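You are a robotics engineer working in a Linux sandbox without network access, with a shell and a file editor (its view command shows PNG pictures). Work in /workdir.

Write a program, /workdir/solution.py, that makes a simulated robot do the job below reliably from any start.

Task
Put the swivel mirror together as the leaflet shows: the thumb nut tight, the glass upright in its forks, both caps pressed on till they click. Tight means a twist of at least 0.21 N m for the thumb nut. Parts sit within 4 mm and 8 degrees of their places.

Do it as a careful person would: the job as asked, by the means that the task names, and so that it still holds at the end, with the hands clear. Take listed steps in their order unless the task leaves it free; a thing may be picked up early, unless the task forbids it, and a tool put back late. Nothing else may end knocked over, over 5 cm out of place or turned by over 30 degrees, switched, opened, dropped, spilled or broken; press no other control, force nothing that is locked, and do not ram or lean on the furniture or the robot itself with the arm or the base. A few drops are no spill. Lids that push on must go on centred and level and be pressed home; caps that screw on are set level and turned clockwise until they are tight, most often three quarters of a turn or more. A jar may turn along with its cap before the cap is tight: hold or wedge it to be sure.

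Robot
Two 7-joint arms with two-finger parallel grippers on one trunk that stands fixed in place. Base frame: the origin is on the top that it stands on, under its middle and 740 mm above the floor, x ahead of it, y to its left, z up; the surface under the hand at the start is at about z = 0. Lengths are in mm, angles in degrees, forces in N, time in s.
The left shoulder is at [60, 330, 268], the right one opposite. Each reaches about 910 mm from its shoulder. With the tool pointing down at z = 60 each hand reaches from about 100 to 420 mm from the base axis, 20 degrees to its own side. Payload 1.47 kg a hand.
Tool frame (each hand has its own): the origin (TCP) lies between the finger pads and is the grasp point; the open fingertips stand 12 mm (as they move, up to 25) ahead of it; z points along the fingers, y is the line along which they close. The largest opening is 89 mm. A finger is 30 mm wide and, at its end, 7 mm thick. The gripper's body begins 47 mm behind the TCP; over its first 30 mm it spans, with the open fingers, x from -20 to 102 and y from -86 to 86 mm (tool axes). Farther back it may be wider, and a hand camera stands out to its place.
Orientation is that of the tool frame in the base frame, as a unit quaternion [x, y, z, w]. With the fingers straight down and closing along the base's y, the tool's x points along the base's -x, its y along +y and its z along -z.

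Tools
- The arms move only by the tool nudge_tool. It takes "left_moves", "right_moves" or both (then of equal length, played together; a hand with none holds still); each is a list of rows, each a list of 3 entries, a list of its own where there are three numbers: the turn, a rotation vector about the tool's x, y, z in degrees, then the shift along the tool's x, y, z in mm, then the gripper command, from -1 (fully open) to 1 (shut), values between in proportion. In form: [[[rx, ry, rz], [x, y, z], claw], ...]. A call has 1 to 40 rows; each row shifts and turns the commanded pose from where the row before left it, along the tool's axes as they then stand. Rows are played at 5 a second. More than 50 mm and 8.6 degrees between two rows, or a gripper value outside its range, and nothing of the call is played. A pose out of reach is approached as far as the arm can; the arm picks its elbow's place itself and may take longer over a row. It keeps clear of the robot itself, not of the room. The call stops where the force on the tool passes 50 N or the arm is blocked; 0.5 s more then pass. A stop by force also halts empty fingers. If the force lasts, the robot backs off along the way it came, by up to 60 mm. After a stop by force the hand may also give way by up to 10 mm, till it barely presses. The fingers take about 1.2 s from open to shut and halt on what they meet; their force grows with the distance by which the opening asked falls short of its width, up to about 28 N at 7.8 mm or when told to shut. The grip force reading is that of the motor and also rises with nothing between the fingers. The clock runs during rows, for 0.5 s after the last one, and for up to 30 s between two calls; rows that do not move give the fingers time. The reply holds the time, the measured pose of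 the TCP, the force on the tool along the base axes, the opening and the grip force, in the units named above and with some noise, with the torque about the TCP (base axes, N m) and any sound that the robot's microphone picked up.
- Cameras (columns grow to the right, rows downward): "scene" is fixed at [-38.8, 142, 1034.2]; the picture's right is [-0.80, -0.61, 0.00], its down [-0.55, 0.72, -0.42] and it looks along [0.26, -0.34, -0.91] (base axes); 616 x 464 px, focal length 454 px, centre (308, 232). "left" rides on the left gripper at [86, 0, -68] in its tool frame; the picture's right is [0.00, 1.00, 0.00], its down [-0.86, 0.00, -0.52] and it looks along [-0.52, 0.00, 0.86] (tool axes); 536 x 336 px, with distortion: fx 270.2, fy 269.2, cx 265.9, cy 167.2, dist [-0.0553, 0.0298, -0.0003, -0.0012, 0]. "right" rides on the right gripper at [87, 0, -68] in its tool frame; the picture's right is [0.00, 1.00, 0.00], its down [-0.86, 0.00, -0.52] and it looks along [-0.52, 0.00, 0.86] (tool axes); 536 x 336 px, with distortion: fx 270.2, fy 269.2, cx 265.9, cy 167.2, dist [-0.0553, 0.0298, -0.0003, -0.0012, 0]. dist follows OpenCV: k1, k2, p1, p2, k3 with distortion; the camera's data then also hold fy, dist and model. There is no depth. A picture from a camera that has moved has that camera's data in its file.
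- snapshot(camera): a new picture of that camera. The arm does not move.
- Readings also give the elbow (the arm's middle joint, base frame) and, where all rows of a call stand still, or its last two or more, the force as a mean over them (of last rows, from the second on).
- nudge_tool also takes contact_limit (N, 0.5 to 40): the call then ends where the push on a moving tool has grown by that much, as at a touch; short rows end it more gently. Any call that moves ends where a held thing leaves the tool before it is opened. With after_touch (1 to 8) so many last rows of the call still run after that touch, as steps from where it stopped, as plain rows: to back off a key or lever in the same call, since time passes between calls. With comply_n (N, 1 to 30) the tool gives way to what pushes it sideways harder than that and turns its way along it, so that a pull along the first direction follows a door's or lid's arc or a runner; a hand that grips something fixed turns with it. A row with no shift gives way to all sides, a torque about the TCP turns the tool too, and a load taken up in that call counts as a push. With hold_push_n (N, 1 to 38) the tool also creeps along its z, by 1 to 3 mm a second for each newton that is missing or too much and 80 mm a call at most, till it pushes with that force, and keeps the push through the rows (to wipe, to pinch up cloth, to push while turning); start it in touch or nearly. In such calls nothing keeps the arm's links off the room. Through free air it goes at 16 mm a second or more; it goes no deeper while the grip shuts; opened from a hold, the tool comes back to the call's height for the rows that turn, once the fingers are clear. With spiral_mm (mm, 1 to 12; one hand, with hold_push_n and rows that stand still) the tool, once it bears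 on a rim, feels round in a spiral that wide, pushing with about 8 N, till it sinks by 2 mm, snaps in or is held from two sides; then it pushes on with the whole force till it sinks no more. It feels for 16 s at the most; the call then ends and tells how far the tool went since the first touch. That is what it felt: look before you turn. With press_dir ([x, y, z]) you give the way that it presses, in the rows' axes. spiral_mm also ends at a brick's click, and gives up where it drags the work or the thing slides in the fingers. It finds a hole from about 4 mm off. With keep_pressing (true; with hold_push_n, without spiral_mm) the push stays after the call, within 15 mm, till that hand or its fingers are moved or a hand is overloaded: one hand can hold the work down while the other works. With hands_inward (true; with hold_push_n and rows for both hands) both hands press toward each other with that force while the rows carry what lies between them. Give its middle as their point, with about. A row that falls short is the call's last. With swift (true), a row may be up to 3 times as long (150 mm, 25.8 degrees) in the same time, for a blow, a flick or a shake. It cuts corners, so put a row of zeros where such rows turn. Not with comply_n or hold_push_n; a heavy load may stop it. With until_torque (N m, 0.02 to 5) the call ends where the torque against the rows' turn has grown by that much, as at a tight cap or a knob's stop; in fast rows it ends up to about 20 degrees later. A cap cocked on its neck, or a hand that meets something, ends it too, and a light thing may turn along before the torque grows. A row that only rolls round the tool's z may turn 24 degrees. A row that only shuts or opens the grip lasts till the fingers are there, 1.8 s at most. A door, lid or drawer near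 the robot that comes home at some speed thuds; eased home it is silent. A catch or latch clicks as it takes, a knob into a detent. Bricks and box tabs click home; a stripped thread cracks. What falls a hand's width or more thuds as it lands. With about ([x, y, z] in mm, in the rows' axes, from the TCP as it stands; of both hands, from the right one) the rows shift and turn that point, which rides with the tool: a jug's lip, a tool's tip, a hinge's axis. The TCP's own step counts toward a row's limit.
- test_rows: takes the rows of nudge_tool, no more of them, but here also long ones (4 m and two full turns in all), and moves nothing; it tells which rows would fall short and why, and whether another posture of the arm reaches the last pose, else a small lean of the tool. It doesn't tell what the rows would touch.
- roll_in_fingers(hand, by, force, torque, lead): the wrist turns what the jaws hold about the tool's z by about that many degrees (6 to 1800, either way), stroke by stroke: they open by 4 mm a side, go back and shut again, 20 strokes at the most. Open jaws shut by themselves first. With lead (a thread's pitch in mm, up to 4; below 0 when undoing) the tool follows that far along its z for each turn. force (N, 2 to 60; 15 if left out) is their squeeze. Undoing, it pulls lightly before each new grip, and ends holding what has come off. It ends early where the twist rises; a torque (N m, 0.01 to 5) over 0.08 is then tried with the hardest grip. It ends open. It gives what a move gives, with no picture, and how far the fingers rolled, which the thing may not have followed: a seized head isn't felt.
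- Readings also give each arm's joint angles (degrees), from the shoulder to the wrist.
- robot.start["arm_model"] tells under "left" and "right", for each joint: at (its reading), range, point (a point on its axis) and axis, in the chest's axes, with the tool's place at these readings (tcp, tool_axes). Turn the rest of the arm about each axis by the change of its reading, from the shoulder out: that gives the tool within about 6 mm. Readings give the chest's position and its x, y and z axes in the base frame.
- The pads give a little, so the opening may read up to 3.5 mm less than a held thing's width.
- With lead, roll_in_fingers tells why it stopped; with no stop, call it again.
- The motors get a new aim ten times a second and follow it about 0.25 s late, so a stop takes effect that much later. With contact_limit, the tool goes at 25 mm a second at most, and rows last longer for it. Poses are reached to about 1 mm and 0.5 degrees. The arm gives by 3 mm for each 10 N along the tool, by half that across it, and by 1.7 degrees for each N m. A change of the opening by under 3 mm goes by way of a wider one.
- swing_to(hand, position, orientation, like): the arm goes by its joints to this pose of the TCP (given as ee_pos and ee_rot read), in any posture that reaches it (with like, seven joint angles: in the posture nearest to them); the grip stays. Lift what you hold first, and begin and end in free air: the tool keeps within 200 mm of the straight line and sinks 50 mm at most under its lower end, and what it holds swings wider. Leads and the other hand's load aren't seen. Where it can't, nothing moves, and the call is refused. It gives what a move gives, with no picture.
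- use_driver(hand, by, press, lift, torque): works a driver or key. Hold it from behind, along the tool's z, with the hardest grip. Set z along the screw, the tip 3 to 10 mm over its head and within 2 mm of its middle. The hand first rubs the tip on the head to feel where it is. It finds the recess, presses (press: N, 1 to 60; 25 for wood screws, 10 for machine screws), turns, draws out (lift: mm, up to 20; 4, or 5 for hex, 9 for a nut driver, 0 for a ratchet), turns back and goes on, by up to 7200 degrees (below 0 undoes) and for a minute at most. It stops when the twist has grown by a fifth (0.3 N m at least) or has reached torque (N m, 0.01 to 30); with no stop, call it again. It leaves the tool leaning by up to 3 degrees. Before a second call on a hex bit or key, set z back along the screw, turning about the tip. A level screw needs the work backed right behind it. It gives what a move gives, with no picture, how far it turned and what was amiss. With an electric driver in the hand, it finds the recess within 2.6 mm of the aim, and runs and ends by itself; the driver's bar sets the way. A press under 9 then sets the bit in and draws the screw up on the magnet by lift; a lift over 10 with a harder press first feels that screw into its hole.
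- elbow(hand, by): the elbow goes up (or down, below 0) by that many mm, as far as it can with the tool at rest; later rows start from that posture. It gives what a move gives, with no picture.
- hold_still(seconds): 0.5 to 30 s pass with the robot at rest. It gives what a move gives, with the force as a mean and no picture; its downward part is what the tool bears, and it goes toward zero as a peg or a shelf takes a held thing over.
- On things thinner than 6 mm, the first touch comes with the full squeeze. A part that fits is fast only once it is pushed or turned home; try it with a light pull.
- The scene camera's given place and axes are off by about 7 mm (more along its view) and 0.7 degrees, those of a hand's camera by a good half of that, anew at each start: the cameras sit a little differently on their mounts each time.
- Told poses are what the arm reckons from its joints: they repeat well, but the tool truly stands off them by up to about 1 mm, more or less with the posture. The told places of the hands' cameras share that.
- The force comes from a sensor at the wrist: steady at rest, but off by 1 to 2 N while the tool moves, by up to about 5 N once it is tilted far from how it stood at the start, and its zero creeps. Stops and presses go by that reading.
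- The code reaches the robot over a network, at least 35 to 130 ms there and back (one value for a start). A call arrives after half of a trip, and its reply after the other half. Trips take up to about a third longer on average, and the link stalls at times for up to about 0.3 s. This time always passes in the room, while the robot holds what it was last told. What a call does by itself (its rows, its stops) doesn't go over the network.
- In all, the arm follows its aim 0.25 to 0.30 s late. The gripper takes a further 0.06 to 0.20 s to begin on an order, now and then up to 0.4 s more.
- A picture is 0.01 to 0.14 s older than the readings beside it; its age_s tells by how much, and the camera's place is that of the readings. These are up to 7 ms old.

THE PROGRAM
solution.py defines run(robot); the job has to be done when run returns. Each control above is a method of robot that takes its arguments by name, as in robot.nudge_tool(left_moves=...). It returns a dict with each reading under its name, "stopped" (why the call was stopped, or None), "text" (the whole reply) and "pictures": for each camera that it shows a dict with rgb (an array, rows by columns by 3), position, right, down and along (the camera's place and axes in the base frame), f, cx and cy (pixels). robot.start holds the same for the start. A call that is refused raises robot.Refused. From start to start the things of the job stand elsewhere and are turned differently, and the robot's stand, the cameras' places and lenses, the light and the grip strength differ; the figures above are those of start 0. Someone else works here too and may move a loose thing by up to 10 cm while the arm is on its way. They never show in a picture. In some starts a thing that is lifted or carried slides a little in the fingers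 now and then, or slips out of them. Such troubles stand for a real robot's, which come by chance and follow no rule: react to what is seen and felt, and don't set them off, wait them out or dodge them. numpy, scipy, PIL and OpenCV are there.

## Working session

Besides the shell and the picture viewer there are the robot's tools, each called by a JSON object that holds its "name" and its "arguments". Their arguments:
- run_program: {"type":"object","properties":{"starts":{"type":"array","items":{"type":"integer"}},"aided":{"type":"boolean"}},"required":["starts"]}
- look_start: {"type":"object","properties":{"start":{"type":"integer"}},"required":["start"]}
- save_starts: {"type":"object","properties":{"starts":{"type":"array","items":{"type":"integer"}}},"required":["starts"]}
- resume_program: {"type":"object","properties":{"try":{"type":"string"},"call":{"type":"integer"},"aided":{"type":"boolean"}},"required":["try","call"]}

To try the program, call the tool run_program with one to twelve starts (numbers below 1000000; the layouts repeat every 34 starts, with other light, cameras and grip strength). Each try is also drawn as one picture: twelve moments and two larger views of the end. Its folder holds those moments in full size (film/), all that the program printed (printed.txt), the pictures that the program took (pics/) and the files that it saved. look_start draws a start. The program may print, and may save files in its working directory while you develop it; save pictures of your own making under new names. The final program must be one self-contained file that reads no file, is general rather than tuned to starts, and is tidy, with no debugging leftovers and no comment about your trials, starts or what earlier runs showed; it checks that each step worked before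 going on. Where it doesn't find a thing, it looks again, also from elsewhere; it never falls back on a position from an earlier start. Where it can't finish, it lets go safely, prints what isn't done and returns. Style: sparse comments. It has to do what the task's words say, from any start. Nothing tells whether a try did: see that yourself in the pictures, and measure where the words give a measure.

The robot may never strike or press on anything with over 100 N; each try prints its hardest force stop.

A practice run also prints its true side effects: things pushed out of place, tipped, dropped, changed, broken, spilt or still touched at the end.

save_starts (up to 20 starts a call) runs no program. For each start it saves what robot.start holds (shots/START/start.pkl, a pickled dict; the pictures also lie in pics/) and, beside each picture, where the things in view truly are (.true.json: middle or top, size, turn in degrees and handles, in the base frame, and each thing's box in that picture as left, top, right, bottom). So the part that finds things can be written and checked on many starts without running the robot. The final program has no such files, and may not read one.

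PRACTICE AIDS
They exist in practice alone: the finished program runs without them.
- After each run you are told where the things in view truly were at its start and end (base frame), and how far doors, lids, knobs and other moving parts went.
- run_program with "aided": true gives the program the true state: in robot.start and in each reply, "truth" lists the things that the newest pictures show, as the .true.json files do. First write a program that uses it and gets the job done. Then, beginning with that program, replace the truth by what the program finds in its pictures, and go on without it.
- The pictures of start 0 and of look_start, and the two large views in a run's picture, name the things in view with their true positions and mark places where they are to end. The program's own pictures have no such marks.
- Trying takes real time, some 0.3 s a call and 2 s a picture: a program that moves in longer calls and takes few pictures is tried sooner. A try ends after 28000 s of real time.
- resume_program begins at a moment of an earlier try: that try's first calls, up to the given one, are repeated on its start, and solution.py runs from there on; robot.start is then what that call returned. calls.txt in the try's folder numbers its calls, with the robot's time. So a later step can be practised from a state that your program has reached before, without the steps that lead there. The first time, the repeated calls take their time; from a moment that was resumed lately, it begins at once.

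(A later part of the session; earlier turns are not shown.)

```bash
cd /workdir && cat src/a_geom.py src/b_arm.py
```

```text
"""Assembles the swivel mirror: dish, sleeve, cross bar, thumb nut, posts, glass, caps."""
import math
import re
from contextlib import contextmanager, suppress
from copy import copy
from dataclasses import dataclass, replace
from functools import cached_property, partial
from itertools import product

import cv2
import numpy as np
from scipy.sparse.csgraph import dijkstra
from scipy.spatial.transform import Rotation

HANDS = ("left", "right")
X, Y, Z = np.eye(3)


class Trouble(Exception):
    """A step did not work; it may be tried again."""


class NoWay(Trouble):
    """An arm can't get to where it is wanted."""


# ---------------------------------------------------------------- geometry

def norm(v):
    return np.linalg.norm(v, axis=-1)


def unit(v):
    return v / np.maximum(norm(v), 1e-9)[..., None]


def turn(vector):
    return Rotation.from_rotvec(vector, degrees=True).as_matrix()


def turn_of(matrix):
    return Rotation.from_matrix(matrix).as_rotvec(degrees=True)


def frame(place=(0, 0, 0), axes=np.eye(3)):
    pose = np.eye(4)
    pose[:3, :3], pose[:3, 3] = axes, place
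    return pose


def spin(vector):
    return frame(axes=turn(vector))


def inv(pose):
    return np.linalg.inv(pose)


def carry(pose, points):
    return np.asarray(points, float) @ pose[:3, :3].T + pose[:3, 3]


def raised(pose, by):
    return frame(Z * by) @ pose


def heading(v):
    return math.degrees(math.atan2(v[1], v[0]))


def lean(v):
    """Angle between a unit vector and the vertical."""
    return math.degrees(math.acos(np.clip(v[2], -1, 1)))


def wrap(angle, period=360.0):
    return (angle + period / 2) % period - period / 2


@dataclass(eq=False)
class Solid:
    """A box, or a body of revolution about its own z."""
    pose: np.ndarray
    half: tuple
    is_round: bool
    corners: np.ndarray
    outlined: bool = True

    def at(self, pose):
        return type(self)(pose @ self.pose, self.half, self.is_round, carry(pose, self.corners), self.outlined)

    def distance(self, points):
        p = np.abs((points - self.pose[:3, 3]) @ self.pose[:3, :3])
        if self.is_round:
            gaps = [np.hypot(p[..., 0], p[..., 1]) - self.half[0], p[..., 2] - self.half[2]]
        else:
            gaps = [p[..., i] - self.half[i] for i in range(3)]
        return np.sqrt(sum(np.maximum(g, 0) ** 2 for g in gaps)) + np.minimum(np.maximum.reduce(gaps), 0)

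    def hides(self, points, eye):
        """Which of the lines from the points to the eye pass through it."""
        start = (points - self.pose[:3, 3]) @ self.pose[:3, :3]
        way = (eye - points) @ self.pose[:3, :3] + 1e-9
        half = np.array(self.half) - 0.2
        middle, span = -start / way, half / np.abs(way)
        if self.is_round:
            square = (way[:, :2] ** 2).sum(1, keepdims=True)
            middle[:, :2] = -(start * way)[:, :2].sum(1, keepdims=True) / square
            inside = half[0] ** 2 - ((start + middle * way)[:, :2] ** 2).sum(1, keepdims=True)
            span[:, :2] = np.sqrt(np.maximum(inside, 0) / square)
        return np.maximum((middle - span).max(1), 0) < np.minimum((middle + span).min(1), 1)


def box(length, width, z0, z1, x=0.0, y=0.0):
    middle, half = (x, y, (z0 + z1) / 2), (length / 2, width / 2, (z1 - z0) / 2)
    return Solid(frame(middle), half, False, middle + np.array(list(product((-1, 1), repeat=3))) * half)


def lathe(*profile, shape=Solid):
    """A convex body of revolution from (radius, height) pairs."""
    radii, heights = np.array(profile, float).T
    angles = np.linspace(0, 2 * math.pi, 48, endpoint=False)
    corners = np.vstack([np.c_[r * np.cos(angles), r * np.sin(angles), np.full(48, z)] for r, z in profile])
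    return shape(frame(Z * (heights.min() + heights.max()) / 2), (radii.max(), radii.max(), np.ptp(heights) / 2),
                 True, corners)


def drum(radius, z0, z1, x=0.0, y=0.0):
    return lathe((radius, z0), (radius, z1)).at(frame((x, y, 0)))


def wall(yaw, distance):
    return box(600, 4000, 0, 1500, distance + 300).at(spin(Z * yaw))


def clearance(centres, radii, solids):
    """Least gap between the balls (..., n, 3) and the solids."""
    gap = np.full(centres.shape[:-2], 999.0)
    for solid in solids:
        gap = np.minimum(gap, (solid.distance(centres) - radii).min(-1))
    return gap


def ball_gap(centres, radii, others, other_radii):
    square = ((centres ** 2).sum(-1)[..., :, None] + (others ** 2).sum(-1)[..., None, :]
              - 2 * centres @ np.swapaxes(others, -1, -2))
    return (np.sqrt(np.maximum(square, 0)) - radii[:, None] - other_radii).min((-1, -2))


# ---------------------------------------------------------------- the robot's shape

FULL_OPENING = 89.0
ELBOW_ROOM = 148.0      # no wall stands nearer to a shoulder
MAST = [drum(48, 0, 100), box(170, 54, 85, 118, x=-28),
        drum(22, 0, 900).at(frame((-8, 0, 110), turn(Y * -14)))]


def tip_reach(opening):
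    """How far the fingertips stand ahead of the TCP."""
    return float(np.interp(opening, (0, 20, 44, 66, 89), (23.6, 24.0, 22.5, 18.5, 11.0)))


def pad_pose(opening):
    return frame(Z * (tip_reach(opening) - 8))


def hand_balls(opening):
    """The gripper with its camera as balls (x, y, z, radius) in the tool frame."""
    tip, pad = tip_reach(opening), opening / 2
    balls = []
    for side in (-1, 1):
        for x in (-11.5, 0, 11.5):
            balls += [(x, side * (pad + 3.5), tip - back, 3.8) for back in (3.3, 12, 22)]
        for x in (-8, 8):
            balls += [(x, side * (pad + 8), tip - back, 8) for back in (24, 38, 52)]
        balls += [(0, side * (pad + 24), tip - 68, 20), (0, side * (pad / 2 + 38), -75, 24),
                  (0, side * 15, -68, 21), (0, side * 22, -108, 37)]
    balls += [(0, 0, -145, 44), (94, 0, -80, 23), (72, 0, -106, 9), (55, 0, -120, 9), (-48, 0, -103, 30)]
    return np.array(balls, float)


class Chain:
    """Kinematics of one arm; postures are in degrees and come in batches."""

    def __init__(self, model, chest):
        self.zero = np.array(model["at"], float)
        self.low, self.high = np.array(model["range"], float).T
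        self.points = carry(chest, model["point"])
        self.axes = unit(np.array(model["axis"], float) @ chest[:3, :3].T)
        axes = Rotation.from_matrix(np.array(model["tool_axes"], float).T).as_matrix()
        self.tool = chest @ frame(model["tcp"], axes)
        self.shoulder = self.points[0]
        self.sense = np.sign(self.axes[0, 2])
        self.cross = np.cross(np.eye(3), self.axes[:, None, :])

    def forward(self, postures):
        angles = np.radians(np.atleast_2d(postures) - self.zero)
        sin, cos = np.sin(angles)[..., None, None], np.cos(angles)[..., None, None]
        steps = np.eye(3) + sin * self.cross + (1 - cos) * (self.cross @ self.cross)
        rot, shift = np.tile(np.eye(3), (len(angles), 1, 1)), np.zeros((len(angles), 3))
        points, axes = [], []
        for i in range(7):
            points.append(rot @ self.points[i] + shift)
            axes.append(rot @ self.axes[i])
            rot = rot @ steps[:, i]
            shift = points[-1] - rot @ self.points[i]
        tools = np.tile(np.eye(4), (len(angles), 1, 1))
        tools[:, :3, :3], tools[:, :3, 3] = rot, shift
        return tools @ self.tool, np.stack(points, 1), np.stack(axes, 1)

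    def solve(self, goals, seeds, rounds=25, margin=3.0):
        """Postures near the seeds that reach the goals, and which of them do."""
        q = np.array(np.atleast_2d(seeds), float)
        goals = np.broadcast_to(goals, (len(q), 4, 4))
        todo = np.arange(len(q))
        for _ in range(rounds):
            tools, points, axes = self.forward(q[todo])
            twist = Rotation.from_matrix(goals[todo, :3, :3] @ tools[:, :3, :3].transpose(0, 2, 1)).as_rotvec()
            error = np.hstack([(goals[todo, :3, 3] - tools[:, :3, 3]) / 300, twist])
            jac = np.concatenate([np.cross(axes, tools[:, None, :3, 3] - points) / 300, axes], 2)
            short = norm(error) > 4e-4
            todo, jac, error = todo[short], jac[short], error[short]
            if not len(todo):
                break
            damping = (1e-5 + 0.03 * norm(error) ** 2)[:, None, None] * np.eye(6)
            step = np.degrees(jac @ np.linalg.solve(jac.transpose(0, 2, 1) @ jac + damping, error[..., None]))[..., 0]
            q[todo] += step * np.minimum(1, 35 / np.abs(step).max(1, keepdims=True))
            q[:, :6] = np.clip(q[:, :6], self.low[:6] + margin, self.high[:6] - margin)
        q[:, 6] = wrap(q[:, 6])
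        reached = (q[:, 6] > self.low[6] + margin) & (q[:, 6] < self.high[6] - margin)
        reached[todo] = False
        return q, reached

    def elbow_up(self, goals):
        """Seed postures with the arm in the upright plane through the wrist."""
        way = goals[:, :3, 3] - 247 * goals[:, :3, 2] - self.shoulder
        bend = np.clip(np.hypot(way[:, 0], way[:, 1]) / 700, 0.3, 1)
        q = np.zeros((len(goals), 7))
        q[:, 0] = self.sense * np.degrees(np.arctan2(way[:, 1], way[:, 0]))
        q[:, 1], q[:, 3] = 130 * bend - 75, 215 - 150 * bend
        q[:, 5] = 180 - q[:, 1] - q[:, 3]
        tools, _, axes = self.forward(q)
        have, want = tools[:, :3, 1], goals[:, :3, 1]
        q[:, 6] = np.degrees(np.arctan2((np.cross(have, want) * axes[:, 6]).sum(1), (have * want).sum(1)))
        return q

    def link_balls(self, postures):
        """Tool poses, and the arm's links as balls from the shoulder out."""
        tools, p, a = self.forward(postures)
        a = self.sense * a
        shoulder, elbow, wrist, flange = p[:, 1], p[:, 3], p[:, 4], p[:, 6]
        upper, fore, ahead = unit(p[:, 2] - shoulder), a[:, 4], tools[:, :3, 2]
        crook = wrist - 265 * fore
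        balls = [(shoulder, 56), (shoulder + 72 * a[:, 1], 52),
                 (shoulder + 72 * a[:, 1] + 60 * upper, 48), (shoulder + 55 * a[:, 1] + 115 * upper, 50),
                 (shoulder + 125 * upper, 52), (shoulder + 190 * upper, 50), (shoulder + 245 * upper, 50),
                 (elbow, 56), (elbow - 72 * a[:, 3], 50), ((elbow + crook) / 2 - 80 * a[:, 3], 40),
                 (crook - 55 * a[:, 3], 48), (crook, 50), (wrist - 205 * fore, 46), (wrist - 150 * fore, 46),
                 (wrist - 105 * fore - 45 * a[:, 5], 36), (wrist - 55 * fore - 62 * a[:, 5], 38),
                 (wrist - 55 * a[:, 5], 44), (wrist - 15 * a[:, 5], 44), (wrist + 25 * a[:, 5], 46),
                 (flange - 105 * ahead, 50), (flange - 50 * ahead, 44)]
        return tools, np.stack([b[0] for b in balls], 1), np.array([b[1] for b in balls], float)

    def shoulder_sweep(self):
        x, y, z = self.shoulder
        return drum(140, z - 60, z + 180, x, y)

    def column(self):
        x, y, z = self.shoulder
        return [drum(64, 0, 12, x, y), drum(48, 0, z, x, y), drum(60, z - 50, z + 56, x, y),
                box(50, 50, 15, 60, x - 65, y)]
```

```bash
cd /workdir && cat src/c_move.py src/d_parts.py
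```

```text
# ---------------------------------------------------------------- moving

CRUISE = 135.0      # long moves pass over all loose parts, wherever they stand


def aim(yaw, tilt=0.0):
    """Tool axes with the camera on the side of yaw and the fingers tipped that way by tilt."""
    return turn(Z * yaw) @ turn(Y * -tilt) @ np.diag([1.0, -1.0, -1.0])


def sweep(stops, step):
    """Postures along the straight ways between the stops."""
    return np.vstack([np.linspace(a, b, int(np.abs(b - a).max() / step) + 2) for a, b in zip(stops, stops[1:])])


class Arm:
    def __init__(self, rig, name):
        start = rig.robot.start
        self.rig, self.name = rig, name
        self.chain = Chain(start["arm_model"][name], frame(start["chest position"], np.array(start["chest axes"]).T))
        self.side = np.sign(self.chain.shoulder[1])
        self.claw = -1.0
        self.load = None
        self.load_pose = None
        self.first_seen = None      # the load's pose as the camera saw it before the lift
        self.load_bias = None       # how the camera misjudges that pose
        self.aimed = self.pose
        self.way_out = None         # height and opening that free the hand from its work
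        self.shunned = []           # postures that gave trouble

    def read(self, what):
        return np.array(self.rig.state[f"{self.name}_{what}"], float)

    @property
    def pose(self):
        return frame(self.read("ee_pos"), Rotation.from_quat(self.read("ee_rot")).as_matrix())

    @property
    def posture(self):
        return self.read("joint angles")

    @property
    def opening(self):
        return float(self.read("opening"))

    @property
    def roll(self):
        """The last joint's angle, growing with turns about the tool's z."""
        return self.chain.sense * self.posture[6]

    @property
    def other(self):
        return next(arm for arm in self.rig.arms if arm is not self)

    def tool_balls(self, opening=None, part=None, part_pose=None):
        if opening is None:
            opening, part, part_pose = self.opening, self.load, self.load_pose
        balls = hand_balls(opening)
        if part is None:
            return balls
        held = np.array(part.kind.balls, float)
        return np.vstack([balls, np.c_[carry(part_pose, held[:, :3]), held[:, 3]]])

    def balls(self, postures, tool_balls):
        tools, centres, radii = self.chain.link_balls(postures)
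        ends = tool_balls[:, :3] @ tools[:, :3, :3].transpose(0, 2, 1) + tools[:, None, :3, 3]
        return np.concatenate([centres, ends], 1), np.r_[radii, tool_balls[:, 3]]

    def room(self, postures, tool_balls, solids, mind_other=False):
        """Least gap to the table, the solids and the robot itself, for each posture."""
        centres, radii = self.balls(postures, tool_balls)
        gaps = [(centres[..., 2] - radii).min(1) * 4 + 4,
                clearance(centres[:, 5:], radii[5:], solids),
                clearance(centres[:, 5:], radii[5:], MAST + self.other.chain.column()) - 6,
                clearance(centres[:, 5:], radii[5:], [] if mind_other else [self.other.chain.shoulder_sweep()]),
                clearance(centres[:, 10:], radii[10:], self.chain.column()) - 18,
                ball_gap(centres[:, 13:], radii[13:], centres[:, :6], radii[:6])]
        if mind_other:
            others, other_radii = self.other.balls(self.other.posture, self.other.tool_balls())
            gaps.append(ball_gap(centres, radii, others[:, 1:], other_radii[1:]) - 12)
        return np.minimum.reduce(gaps)

    def strain(self, postures):
        """A cost for postures near a limit, stretched or with the elbow swung out."""
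        spare = np.minimum(postures - self.chain.low, self.chain.high - postures)
        return ((np.maximum(0, 1 - spare / [25, 20, 20, 10, 20, 20, 30]) ** 2).sum(1) * 4
                + np.maximum(0, 1 - (postures[:, 3] - 23) / 35) ** 2 * 6
                + (np.abs(postures[:, 2]) + np.abs(postures[:, 4])) / 150 + np.abs(postures[:, 6]) / 600)

    def rate(self, goals, lift, tool_balls, solids):
        """For each goal: the cost of working at it and up to lift above it, and the posture up there."""
        goals = np.array(goals)
        costs, tops = np.full(len(goals), np.inf), np.zeros((len(goals), 7))
        ends = tool_balls[:, :3] @ goals[:, :3, :3].transpose(0, 2, 1) + goals[:, None, :3, 3]
        open_goals = ((clearance(ends, tool_balls[:, 3], solids + MAST) > 1)
                      & (norm(goals[:, :3, 3] - 247 * goals[:, :3, 2] - self.chain.shoulder) < 730))
        for swivel in (0, 40, -40, 85, -85):
            which = np.flatnonzero(open_goals & (costs > 3))
            if not len(which):
                break
            q = self.chain.elbow_up(goals[which]) + swivel * np.array([-0.8, 0, 1, 0, 0, 0, 0])
            cost = np.zeros(len(which))
            for height in np.linspace(0, lift, 3):
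                new, reached = self.chain.solve(raised(goals[which], height), q)
                reached &= (np.abs(new - q).max(1) < 50) | (height == 0)
                which, q, cost = which[reached], new[reached], cost[reached]
                if not len(which):
                    break
                gap = self.room(q, tool_balls, solids)
                cost = np.maximum(cost, np.where(gap > 1, self.strain(q) + 30 / np.clip(gap, 1, 30), np.inf))
            else:
                cost = cost + sum(6.0 * (np.abs(q - posture).max(1) < 25) for posture in self.shunned)
                better = cost < costs[which]
                costs[which[better]], tops[which[better]] = cost[better], q[better]
        return costs, tops

    def roll_range(self, solids):
        """How far the open hand can roll either way from here."""
        ends = []
        for end in (-165, 165):
            rolls = np.linspace(self.roll, end, 60)
            postures = np.c_[np.tile(self.posture[:6], (60, 1)), self.chain.sense * rolls]
            room = self.room(postures, hand_balls(45), solids, True)
            ends.append(rolls[np.cumprod(room >= min(10, room[0])).sum() - 1])
        return ends

    def play(self, rows, **options):
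        moves = [[[float(a) for a in spin_by], [float(a) for a in shift], self.claw] for spin_by, shift in rows]
        reply = self.rig.call("nudge_tool", **{f"{self.name}_moves": moves}, **options)
        for spin_by, shift in rows:
            self.aimed = self.aimed @ frame(shift, turn(spin_by))
        gave_way = reply["stopped"] or options.keys() & {"hold_push_n", "comply_n"}
        if gave_way or norm((self.aimed - self.pose)[:3, 3]) > 4:
            self.aimed = self.pose
        return reply

    def line(self, goal, step=25.0, **options):
        """Moves the tool straight to the goal, step mm to a row."""
        pose = self.aimed
        twist, way = turn_of(pose[:3, :3].T @ goal[:3, :3]), goal[:3, 3] - pose[:3, 3]
        count = int(np.clip(math.ceil(max(norm(way) / step, norm(twist) / 7)), 1, 40))
        rows = [(twist / count, way / count @ pose[:3, :3] @ turn(twist * i / count)) for i in range(count)]
        return self.play(rows, **options)

    def trace(self, poses):
        """Takes the tool through closely spaced poses."""
        rows, pose = [], self.aimed
        for count, goal in enumerate(poses, 1):
            step = inv(pose) @ goal
            if norm(step[:3, 3]) > 22 or norm(turn_of(step[:3, :3])) > 6 or count == len(poses):
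                rows.append((turn_of(step[:3, :3]), step[:3, 3]))
                pose = goal
        for first in range(0, len(rows), 40):
            reply = self.play(rows[first:first + 40])
            if reply["stopped"]:
                break
        return reply

    def rise(self, by, step=25.0, **options):
        return self.line(raised(self.aimed, by), step, **options)

    def above(self, place):
        """How far the load is above the place."""
        return (self.pose @ self.load_pose - place)[2, 3]

    def ease(self, place, heights=(14, 8, 4, 0)):
        """Brings the load down to the place in stages, making up for what the joints fall short."""
        offset = np.zeros(3)
        for height in heights:
            stage = raised(place, height)
            if self.line(frame(offset) @ stage @ inv(self.load_pose), 8, contact_limit=6)["stopped"]:
                raise Trouble(f"the {self.load.name} touched something above its place")
            offset += (stage - self.pose @ self.load_pose)[:3, 3]

    def push(self, force, rows, **options):
        self.stay(rows, hold_push_n=force, press_dir=(-self.pose[2, :3]).tolist(), **options)

    def resists(self, way):
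        """Whether what the hand holds stays put under a light pull that way."""
        start = self.pose
        held = bool(self.line(frame(way * 5) @ self.aimed, 0.6, contact_limit=3)["stopped"])
        self.line(start, 2)
        return held

    def stay(self, rows=1, **options):
        return self.play([(np.zeros(3), np.zeros(3))] * rows, **options)

    def open_to(self, opening):
        self.claw = float(np.clip(1 - 2 * opening / FULL_OPENING, -1, 1))
        return self.stay()

    def back_out(self):
        """Goes straight up from the work; an empty hand lets go first."""
        if self.way_out:
            height, opening = self.way_out
            if self.load is None:
                self.open_to(opening)
            self.rise(max(height - self.pose[2, 3], 1), 10)
            self.way_out = None

    @cached_property
    def stations(self):
        """Easy postures all round the shoulder, with the tool pointing down."""
        goals = np.array([frame(self.chain.shoulder * (1, 1, 0) + turn(Z * way) @ (out, 0, height), aim(way))
                          for way in self.chain.sense * np.arange(-120, 76, 15)
                          for out in (260, 350, 450) for height in (240, 350, 470)])
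        postures, reached = self.chain.solve(goals, self.chain.elbow_up(goals))
        return postures[reached]

    def route(self, goal, solids, mind_other=True):
        """Postures from the present one to the goal, with clear ways between them; None if there are none."""
        ends, tool_balls = np.array([self.posture, goal]), self.tool_balls()
        tools = self.chain.forward(ends)[0]
        end_room = self.room(ends, tool_balls, solids, mind_other)
        if end_room[1] < 0:
            return None

        def lowest(poses):
            return (poses[:, 2, :3] @ tool_balls[:, :3].T - tool_balls[:, 3]).min(1) + poses[:, 2, 3]

        def clear(postures):
            poses = self.chain.forward(postures)[0]
            away = poses[:, None, :3, 3] - tools[:, :3, 3]
            floor = np.minimum(CRUISE, (lowest(tools) - 40 + norm(away[..., :2])).min(1))
            wanted = np.minimum(18, (np.minimum(end_room - 1, end_room * 0.7) + norm(away) * 0.07).min(1))
            return (lowest(poses) > floor) & (self.room(postures, tool_balls, solids, mind_other) > wanted)

        lifted = np.array([raised(tool, by) for by in (50, 100, 160, 250) for tool in tools])
        lifts, reached = self.chain.solve(lifted, np.tile(ends, (4, 1)))
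        stops = np.vstack([lifts[reached], self.stations + np.eye(7)[6] * ends[:, 6].mean()])
        stops = np.vstack([ends, stops[clear(stops)]])
        lengths = 12 + norm((stops[:, None] - stops) * (1, 1, 0.8, 0.8, 0.4, 0.4, 0.1))
        checked = set()
        for _ in range(600):
            before = dijkstra(lengths, indices=0, return_predecessors=True)[1]
            path = [1]
            while path[0] > 0:
                path.insert(0, before[path[0]])
            if path[0] < 0:
                return None
            for a, b in zip(path, path[1:]):
                if (a, b) not in checked and not clear(sweep(stops[[a, b]], 1.5)).all():
                    lengths[a, b] = lengths[b, a] = np.inf
                    # Ways like the blocked one are likely blocked too.
                    lengths[a] += norm(stops - stops[b]) < 40
                    lengths[:, b] += norm(stops - stops[a]) < 40
                    break
                checked.add((a, b))
            else:
                return stops[path]
        return None

    def swing(self, goal):
        """Goes straight in the joints, in pieces that bulge little from a straight line."""
        start = self.posture
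        if np.abs(goal - start).max() < 0.3:
            return
        first, middle, last = self.chain.forward(np.linspace(start, goal, 3))[0]
        bulge = middle[:3, 3] - (first[:3, 3] + last[:3, 3]) / 2
        if norm(bulge) > 90 or bulge[2] < -25:
            self.swing((start + goal) / 2)
            self.swing(goal)
            return
        try:
            reply = self.rig.call("swing_to", hand=self.name, position=last[:3, 3].tolist(), like=goal.tolist(),
                                  orientation=Rotation.from_matrix(last[:3, :3]).as_quat().tolist())
        except NoWay:
            reply = self.trace(self.chain.forward(sweep([start, goal], 0.4))[0])
        self.aimed = last
        if reply["stopped"] or norm(self.pose[:3, 3] - last[:3, 3]) > 12:
            self.aimed = self.pose
            raise Trouble(f"the {self.name} arm was held up on its way: {reply['stopped']}")

    def make_way(self, route, solids):
        """Moves aside if the other arm needs the room for its route."""
        centres, radii = self.other.balls(sweep(route, 6), self.other.tool_balls())
        rests = self.stations[self.chain.forward(self.stations)[0][:, 2, 3] > 300]
        rests = np.vstack([self.posture, rests[self.room(rests, self.tool_balls(), solids) > 15]])
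        own, own_radii = self.balls(rests, self.tool_balls())
        gaps = np.min([ball_gap(own[:, 1:], own_radii[1:], at, radii) for at in centres], 0)
        merits = (np.minimum(gaps, 50) * 3 + np.minimum(gaps, 110) + 30 * (np.arange(len(rests)) == 0)
                  - np.abs(rests - self.posture)[:, :4].max(1) / 5 - np.abs(rests[:, 0] + 15) / 4)
        for index in np.argsort(-merits)[:5]:
            aside = self.route(rests[index], solids) if index else []
            note('  make way', self.name, index, rests[index].round(), gaps[index], aside is not None, gaps.max()) if index or gaps[0] < 50 else 0  #D
            if aside is not None:
                self.follow(aside)
                return

    def follow(self, route):
        for posture in route[1:]:
            self.swing(posture)
            if norm(np.subtract(*self.chain.link_balls([self.posture, posture])[1])).max() > 120:
                raise NoWay(f"the {self.name} arm took another posture")

    def claim_route(self, goal, onward, solids):
        route = self.route(goal, solids, False)
        self.other.make_way(np.vstack([goal if route is None else route, onward]), solids)
        return self.route(goal, solids)

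    def travel(self, goal, solids, sink=0.0):
        """Goes to the posture, with room to sink that far from it."""
        below = self.chain.solve(raised(self.chain.forward(goal)[0], -sink), goal)[0]
        self.shunned.append(goal)
        route = self.claim_route(goal, below, solids)
        if route is None:
            # The arms may be in each other's way.
            self.make_way(self.other.stations[np.abs(self.other.stations[:, 0] - 30) < 5], solids)
            route = self.claim_route(goal, below, solids)
        if route is None:
            raise NoWay(f"the {self.name} arm has no clear way")
        self.follow(route)
        self.shunned.pop()


class Rig:
    """The robot's controls, with the newest readings."""

    def __init__(self, robot):
        self.robot, self.state = robot, robot.start
        self.arms = [Arm(self, name) for name in HANDS]
        self.clicks = 0

    def call(self, control, **arguments):
        try:
            self.state = getattr(self.robot, control)(**arguments)
        except self.robot.Refused as refusal:
            raise NoWay(f"{control} was refused: {refusal}") from None
        self.clicks += bool(re.search(r"heard:.*(snap|click)", self.state["text"]))
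        for arm in self.arms:
            part = arm.load
            if part is not None and arm.opening < min(part.kind.width, part.kind.height) * 0.6:
                arm.load, arm.way_out = None, arm.way_out or (arm.pose[2, 3], part.kind.width)
                part.lose(arm.pose[:3, 3])
                raise Trouble(f"the {part.name} slipped out of the {arm.name} hand")
        return self.state

    def settle(self, seconds=0.5):
        return self.call("hold_still", seconds=seconds)

    @property
    def body(self):
        return MAST + [solid for arm in self.arms for solid in arm.chain.column()]


# ---------------------------------------------------------------- the things on the table

TABLE, PALE, PINK, WOOD, GOLD, DARK = range(6)
ROD_TOP, POST_SPAN, POST_LENGTH, THREAD_PITCH = 124.0, 74.0, 115.0, 1.25
TILTS = (0, 15, 30, 42, 55, -15, -32)


@dataclass(eq=False)
class Kind:
    """Shapes are given standing upright on z = 0, long side along x."""
    name: str
    colour: int
    solids: list
    marks: tuple = ()           # holes and flat faces whose outlines show
    is_round: bool = True
    width: float = 0.0          # between the fingers
    low: float = 0.0            # height of the fingertips on it
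    yaws: tuple = tuple(range(0, 360, 15))
    tilts: tuple = TILTS        # of the hand that fits it
    balls: tuple = ()           # its bulk when carried
    falls: tuple = ()           # angles about x at which it can come to lie

    @cached_property
    def corners(self):
        return np.vstack([solid.corners for solid in self.solids])

    @property
    def height(self):
        return self.corners[:, 2].max()

    def grounded(self, pose):
        return raised(pose, -carry(pose, self.corners)[:, 2].min())


def hoop(radius, count):
    return [(radius * math.cos(a), radius * math.sin(a)) for a in np.arange(count) * 2 * math.pi / count]


def prong(side, z0, z1):
    arc = [(8 * math.sin(a), side * 8 * math.cos(a), z) for a in np.linspace(-1.12, 1.12, 13) for z in (z0, z1)]
    return Solid(frame((0, side * 5.5, (z0 + z1) / 2)), (5.5, 2, (z1 - z0) / 2), False, np.array(arc))


def underside(radius, height):
    return lathe((radius, -height)).at(spin(X * 180))


class Tray(Solid):
    """The dish, with the groove between its hub and its rim."""

    def groove(self, points):
        p = carry(inv(self.pose), points)
        return np.minimum(18 - np.abs(norm(p[..., :2]) - 31), p[..., 2] + 3.5)

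    def distance(self, points):
        return np.maximum(super().distance(points), self.groove(points))

    def hides(self, points, eye):
        return super().hides(points, eye) & (self.groove(points) < 0)


FOOT = Kind("foot", PALE, [lathe((61.3, 7.6), (12, 18)), drum(4, 18, ROD_TOP)])
DISH = Kind("dish", PINK, [lathe((49.8, 0), (54.1, 15), shape=Tray)], (lathe((4.3, 18)),), width=24, low=6.5,
            tilts=(42, 55), balls=[(x, y, 12, 11) for x, y in [(0, 0), *hoop(22, 6), *hoop(44, 16)]])
SLEEVE = Kind("sleeve", PALE, [drum(11, 0, 60)], (lathe((4.3, 60)), underside(4.3, 0)), width=22, low=30,
              balls=[(0, 0, z, 12) for z in (12, 30, 50)], falls=(90,))
BAR = Kind("cross bar", PINK, [box(175.6, 22, 0, 16)],
           (lathe((4.4, 16)), *(box(6.5, 12.5, 16, 16, x) for x in (-POST_SPAN, POST_SPAN))), is_round=False,
           width=22, low=3, yaws=(0, 180), balls=[(x, 0, 11, 11) for x in range(-80, 81, 16)], falls=(90, -90))
NUT = Kind("thumb nut", GOLD, [drum(14.7, 4, 15), replace(drum(9, 0, 4), outlined=False)],
           (lathe((4.1, 15)), lathe((14.7, 15)), underside(4.1, 0), underside(9, 4), underside(14.7, 4)),
           width=28.5, low=2.5, tilts=(0,), balls=[(0, 0, 15, 15)], falls=(90, 180))
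POST = Kind("post", PALE, [drum(8, 15, 94), box(6, 12, 0, 15), *(prong(s, 94, POST_LENGTH) for s in (-1, 1))],
            tuple(prong(s, POST_LENGTH, POST_LENGTH) for s in (-1, 1)), is_round=False, width=16, low=66,
            balls=[(0, 0, z, 9) for z in range(9, 110, 11)])
GLASS = Kind("glass", PINK,
             [lathe((57.4, -7), (60, -4.2), (60, 4.2), (57.4, 7)).at(frame(Z * 60, turn(X * 90))),
              *(drum(3, 65, 83).at(frame(Z * 60, turn(Y * side))) for side in (-90, 90))],
             is_round=False, width=14, low=84, yaws=(0, 180),
             balls=[(x, 0, 60 + z, 9) for x, z in hoop(52, 24) + hoop(26, 8)]
             + [(x, 0, 60, 5) for x in (-79, -68, 68, 79)])
CAP = Kind("cap", GOLD, [lathe((11, 0), (11, 14), (10.3, 16.7), (8.4, 19.2), (5.5, 20.9), (1.9, 21.9))],
           (underside(8.3, 0),), width=23, low=3, tilts=(0, 15, -15), balls=[(0, 0, 12, 12)], falls=(90, 117, 180))
POST_HOLDER = Kind("post holder", WOOD, [box(120, 50, 0, 18)], is_round=False)
GLASS_HOLDER = Kind("glass holder", WOOD, [box(108, 44, 0, 30)], is_round=False)
LEAFLET = Kind("leaflet", PALE, [box(422, 6, 0, 303).at(frame((0, -95, 2), turn(X * -30))), box(400, 193, 0, 4)],
               is_round=False)


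class Thing:
    """Its pose is None while unknown; it goes along with the thing that it is on."""

    def __init__(self, kind, on=None, local=None):
        self.kind, self.name, self.on, self.local = kind, kind.name, on, local
        self.lost = on is None
        self.level = 0.0        # height at which it was found
        self.leeway = 0.0       # grows each time it seemed to have moved but had not

    @property
    def pose(self):
        if self.on is None or self.local is None:
            return self.local
        return None if self.on.pose is None else self.on.pose @ self.local

    @pose.setter
    def pose(self, pose):
        self.local = pose if self.on is None else inv(self.on.pose) @ pose

    @property
    def root(self):
        return self if self.on is None else self.on.root

    def lose(self, near):
        self.on, self.local, self.lost = None, frame(near * (1, 1, 0)), True
        self.level = self.leeway = 0.0

    def rests_on(self, base):
        return self.on is not None and (self.on is base or self.on.rests_on(base))

    @property
    def solids(self):
        pose = self.pose
        return [] if pose is None else [solid.at(pose) for solid in self.kind.solids]

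    @property
    def shapes(self):
        marks = [mark.at(self.pose) for mark in self.kind.marks]
        return [solid for solid in self.solids if solid.outlined] + [mark for mark in marks if mark.pose[2, 2] > -0.5]
```

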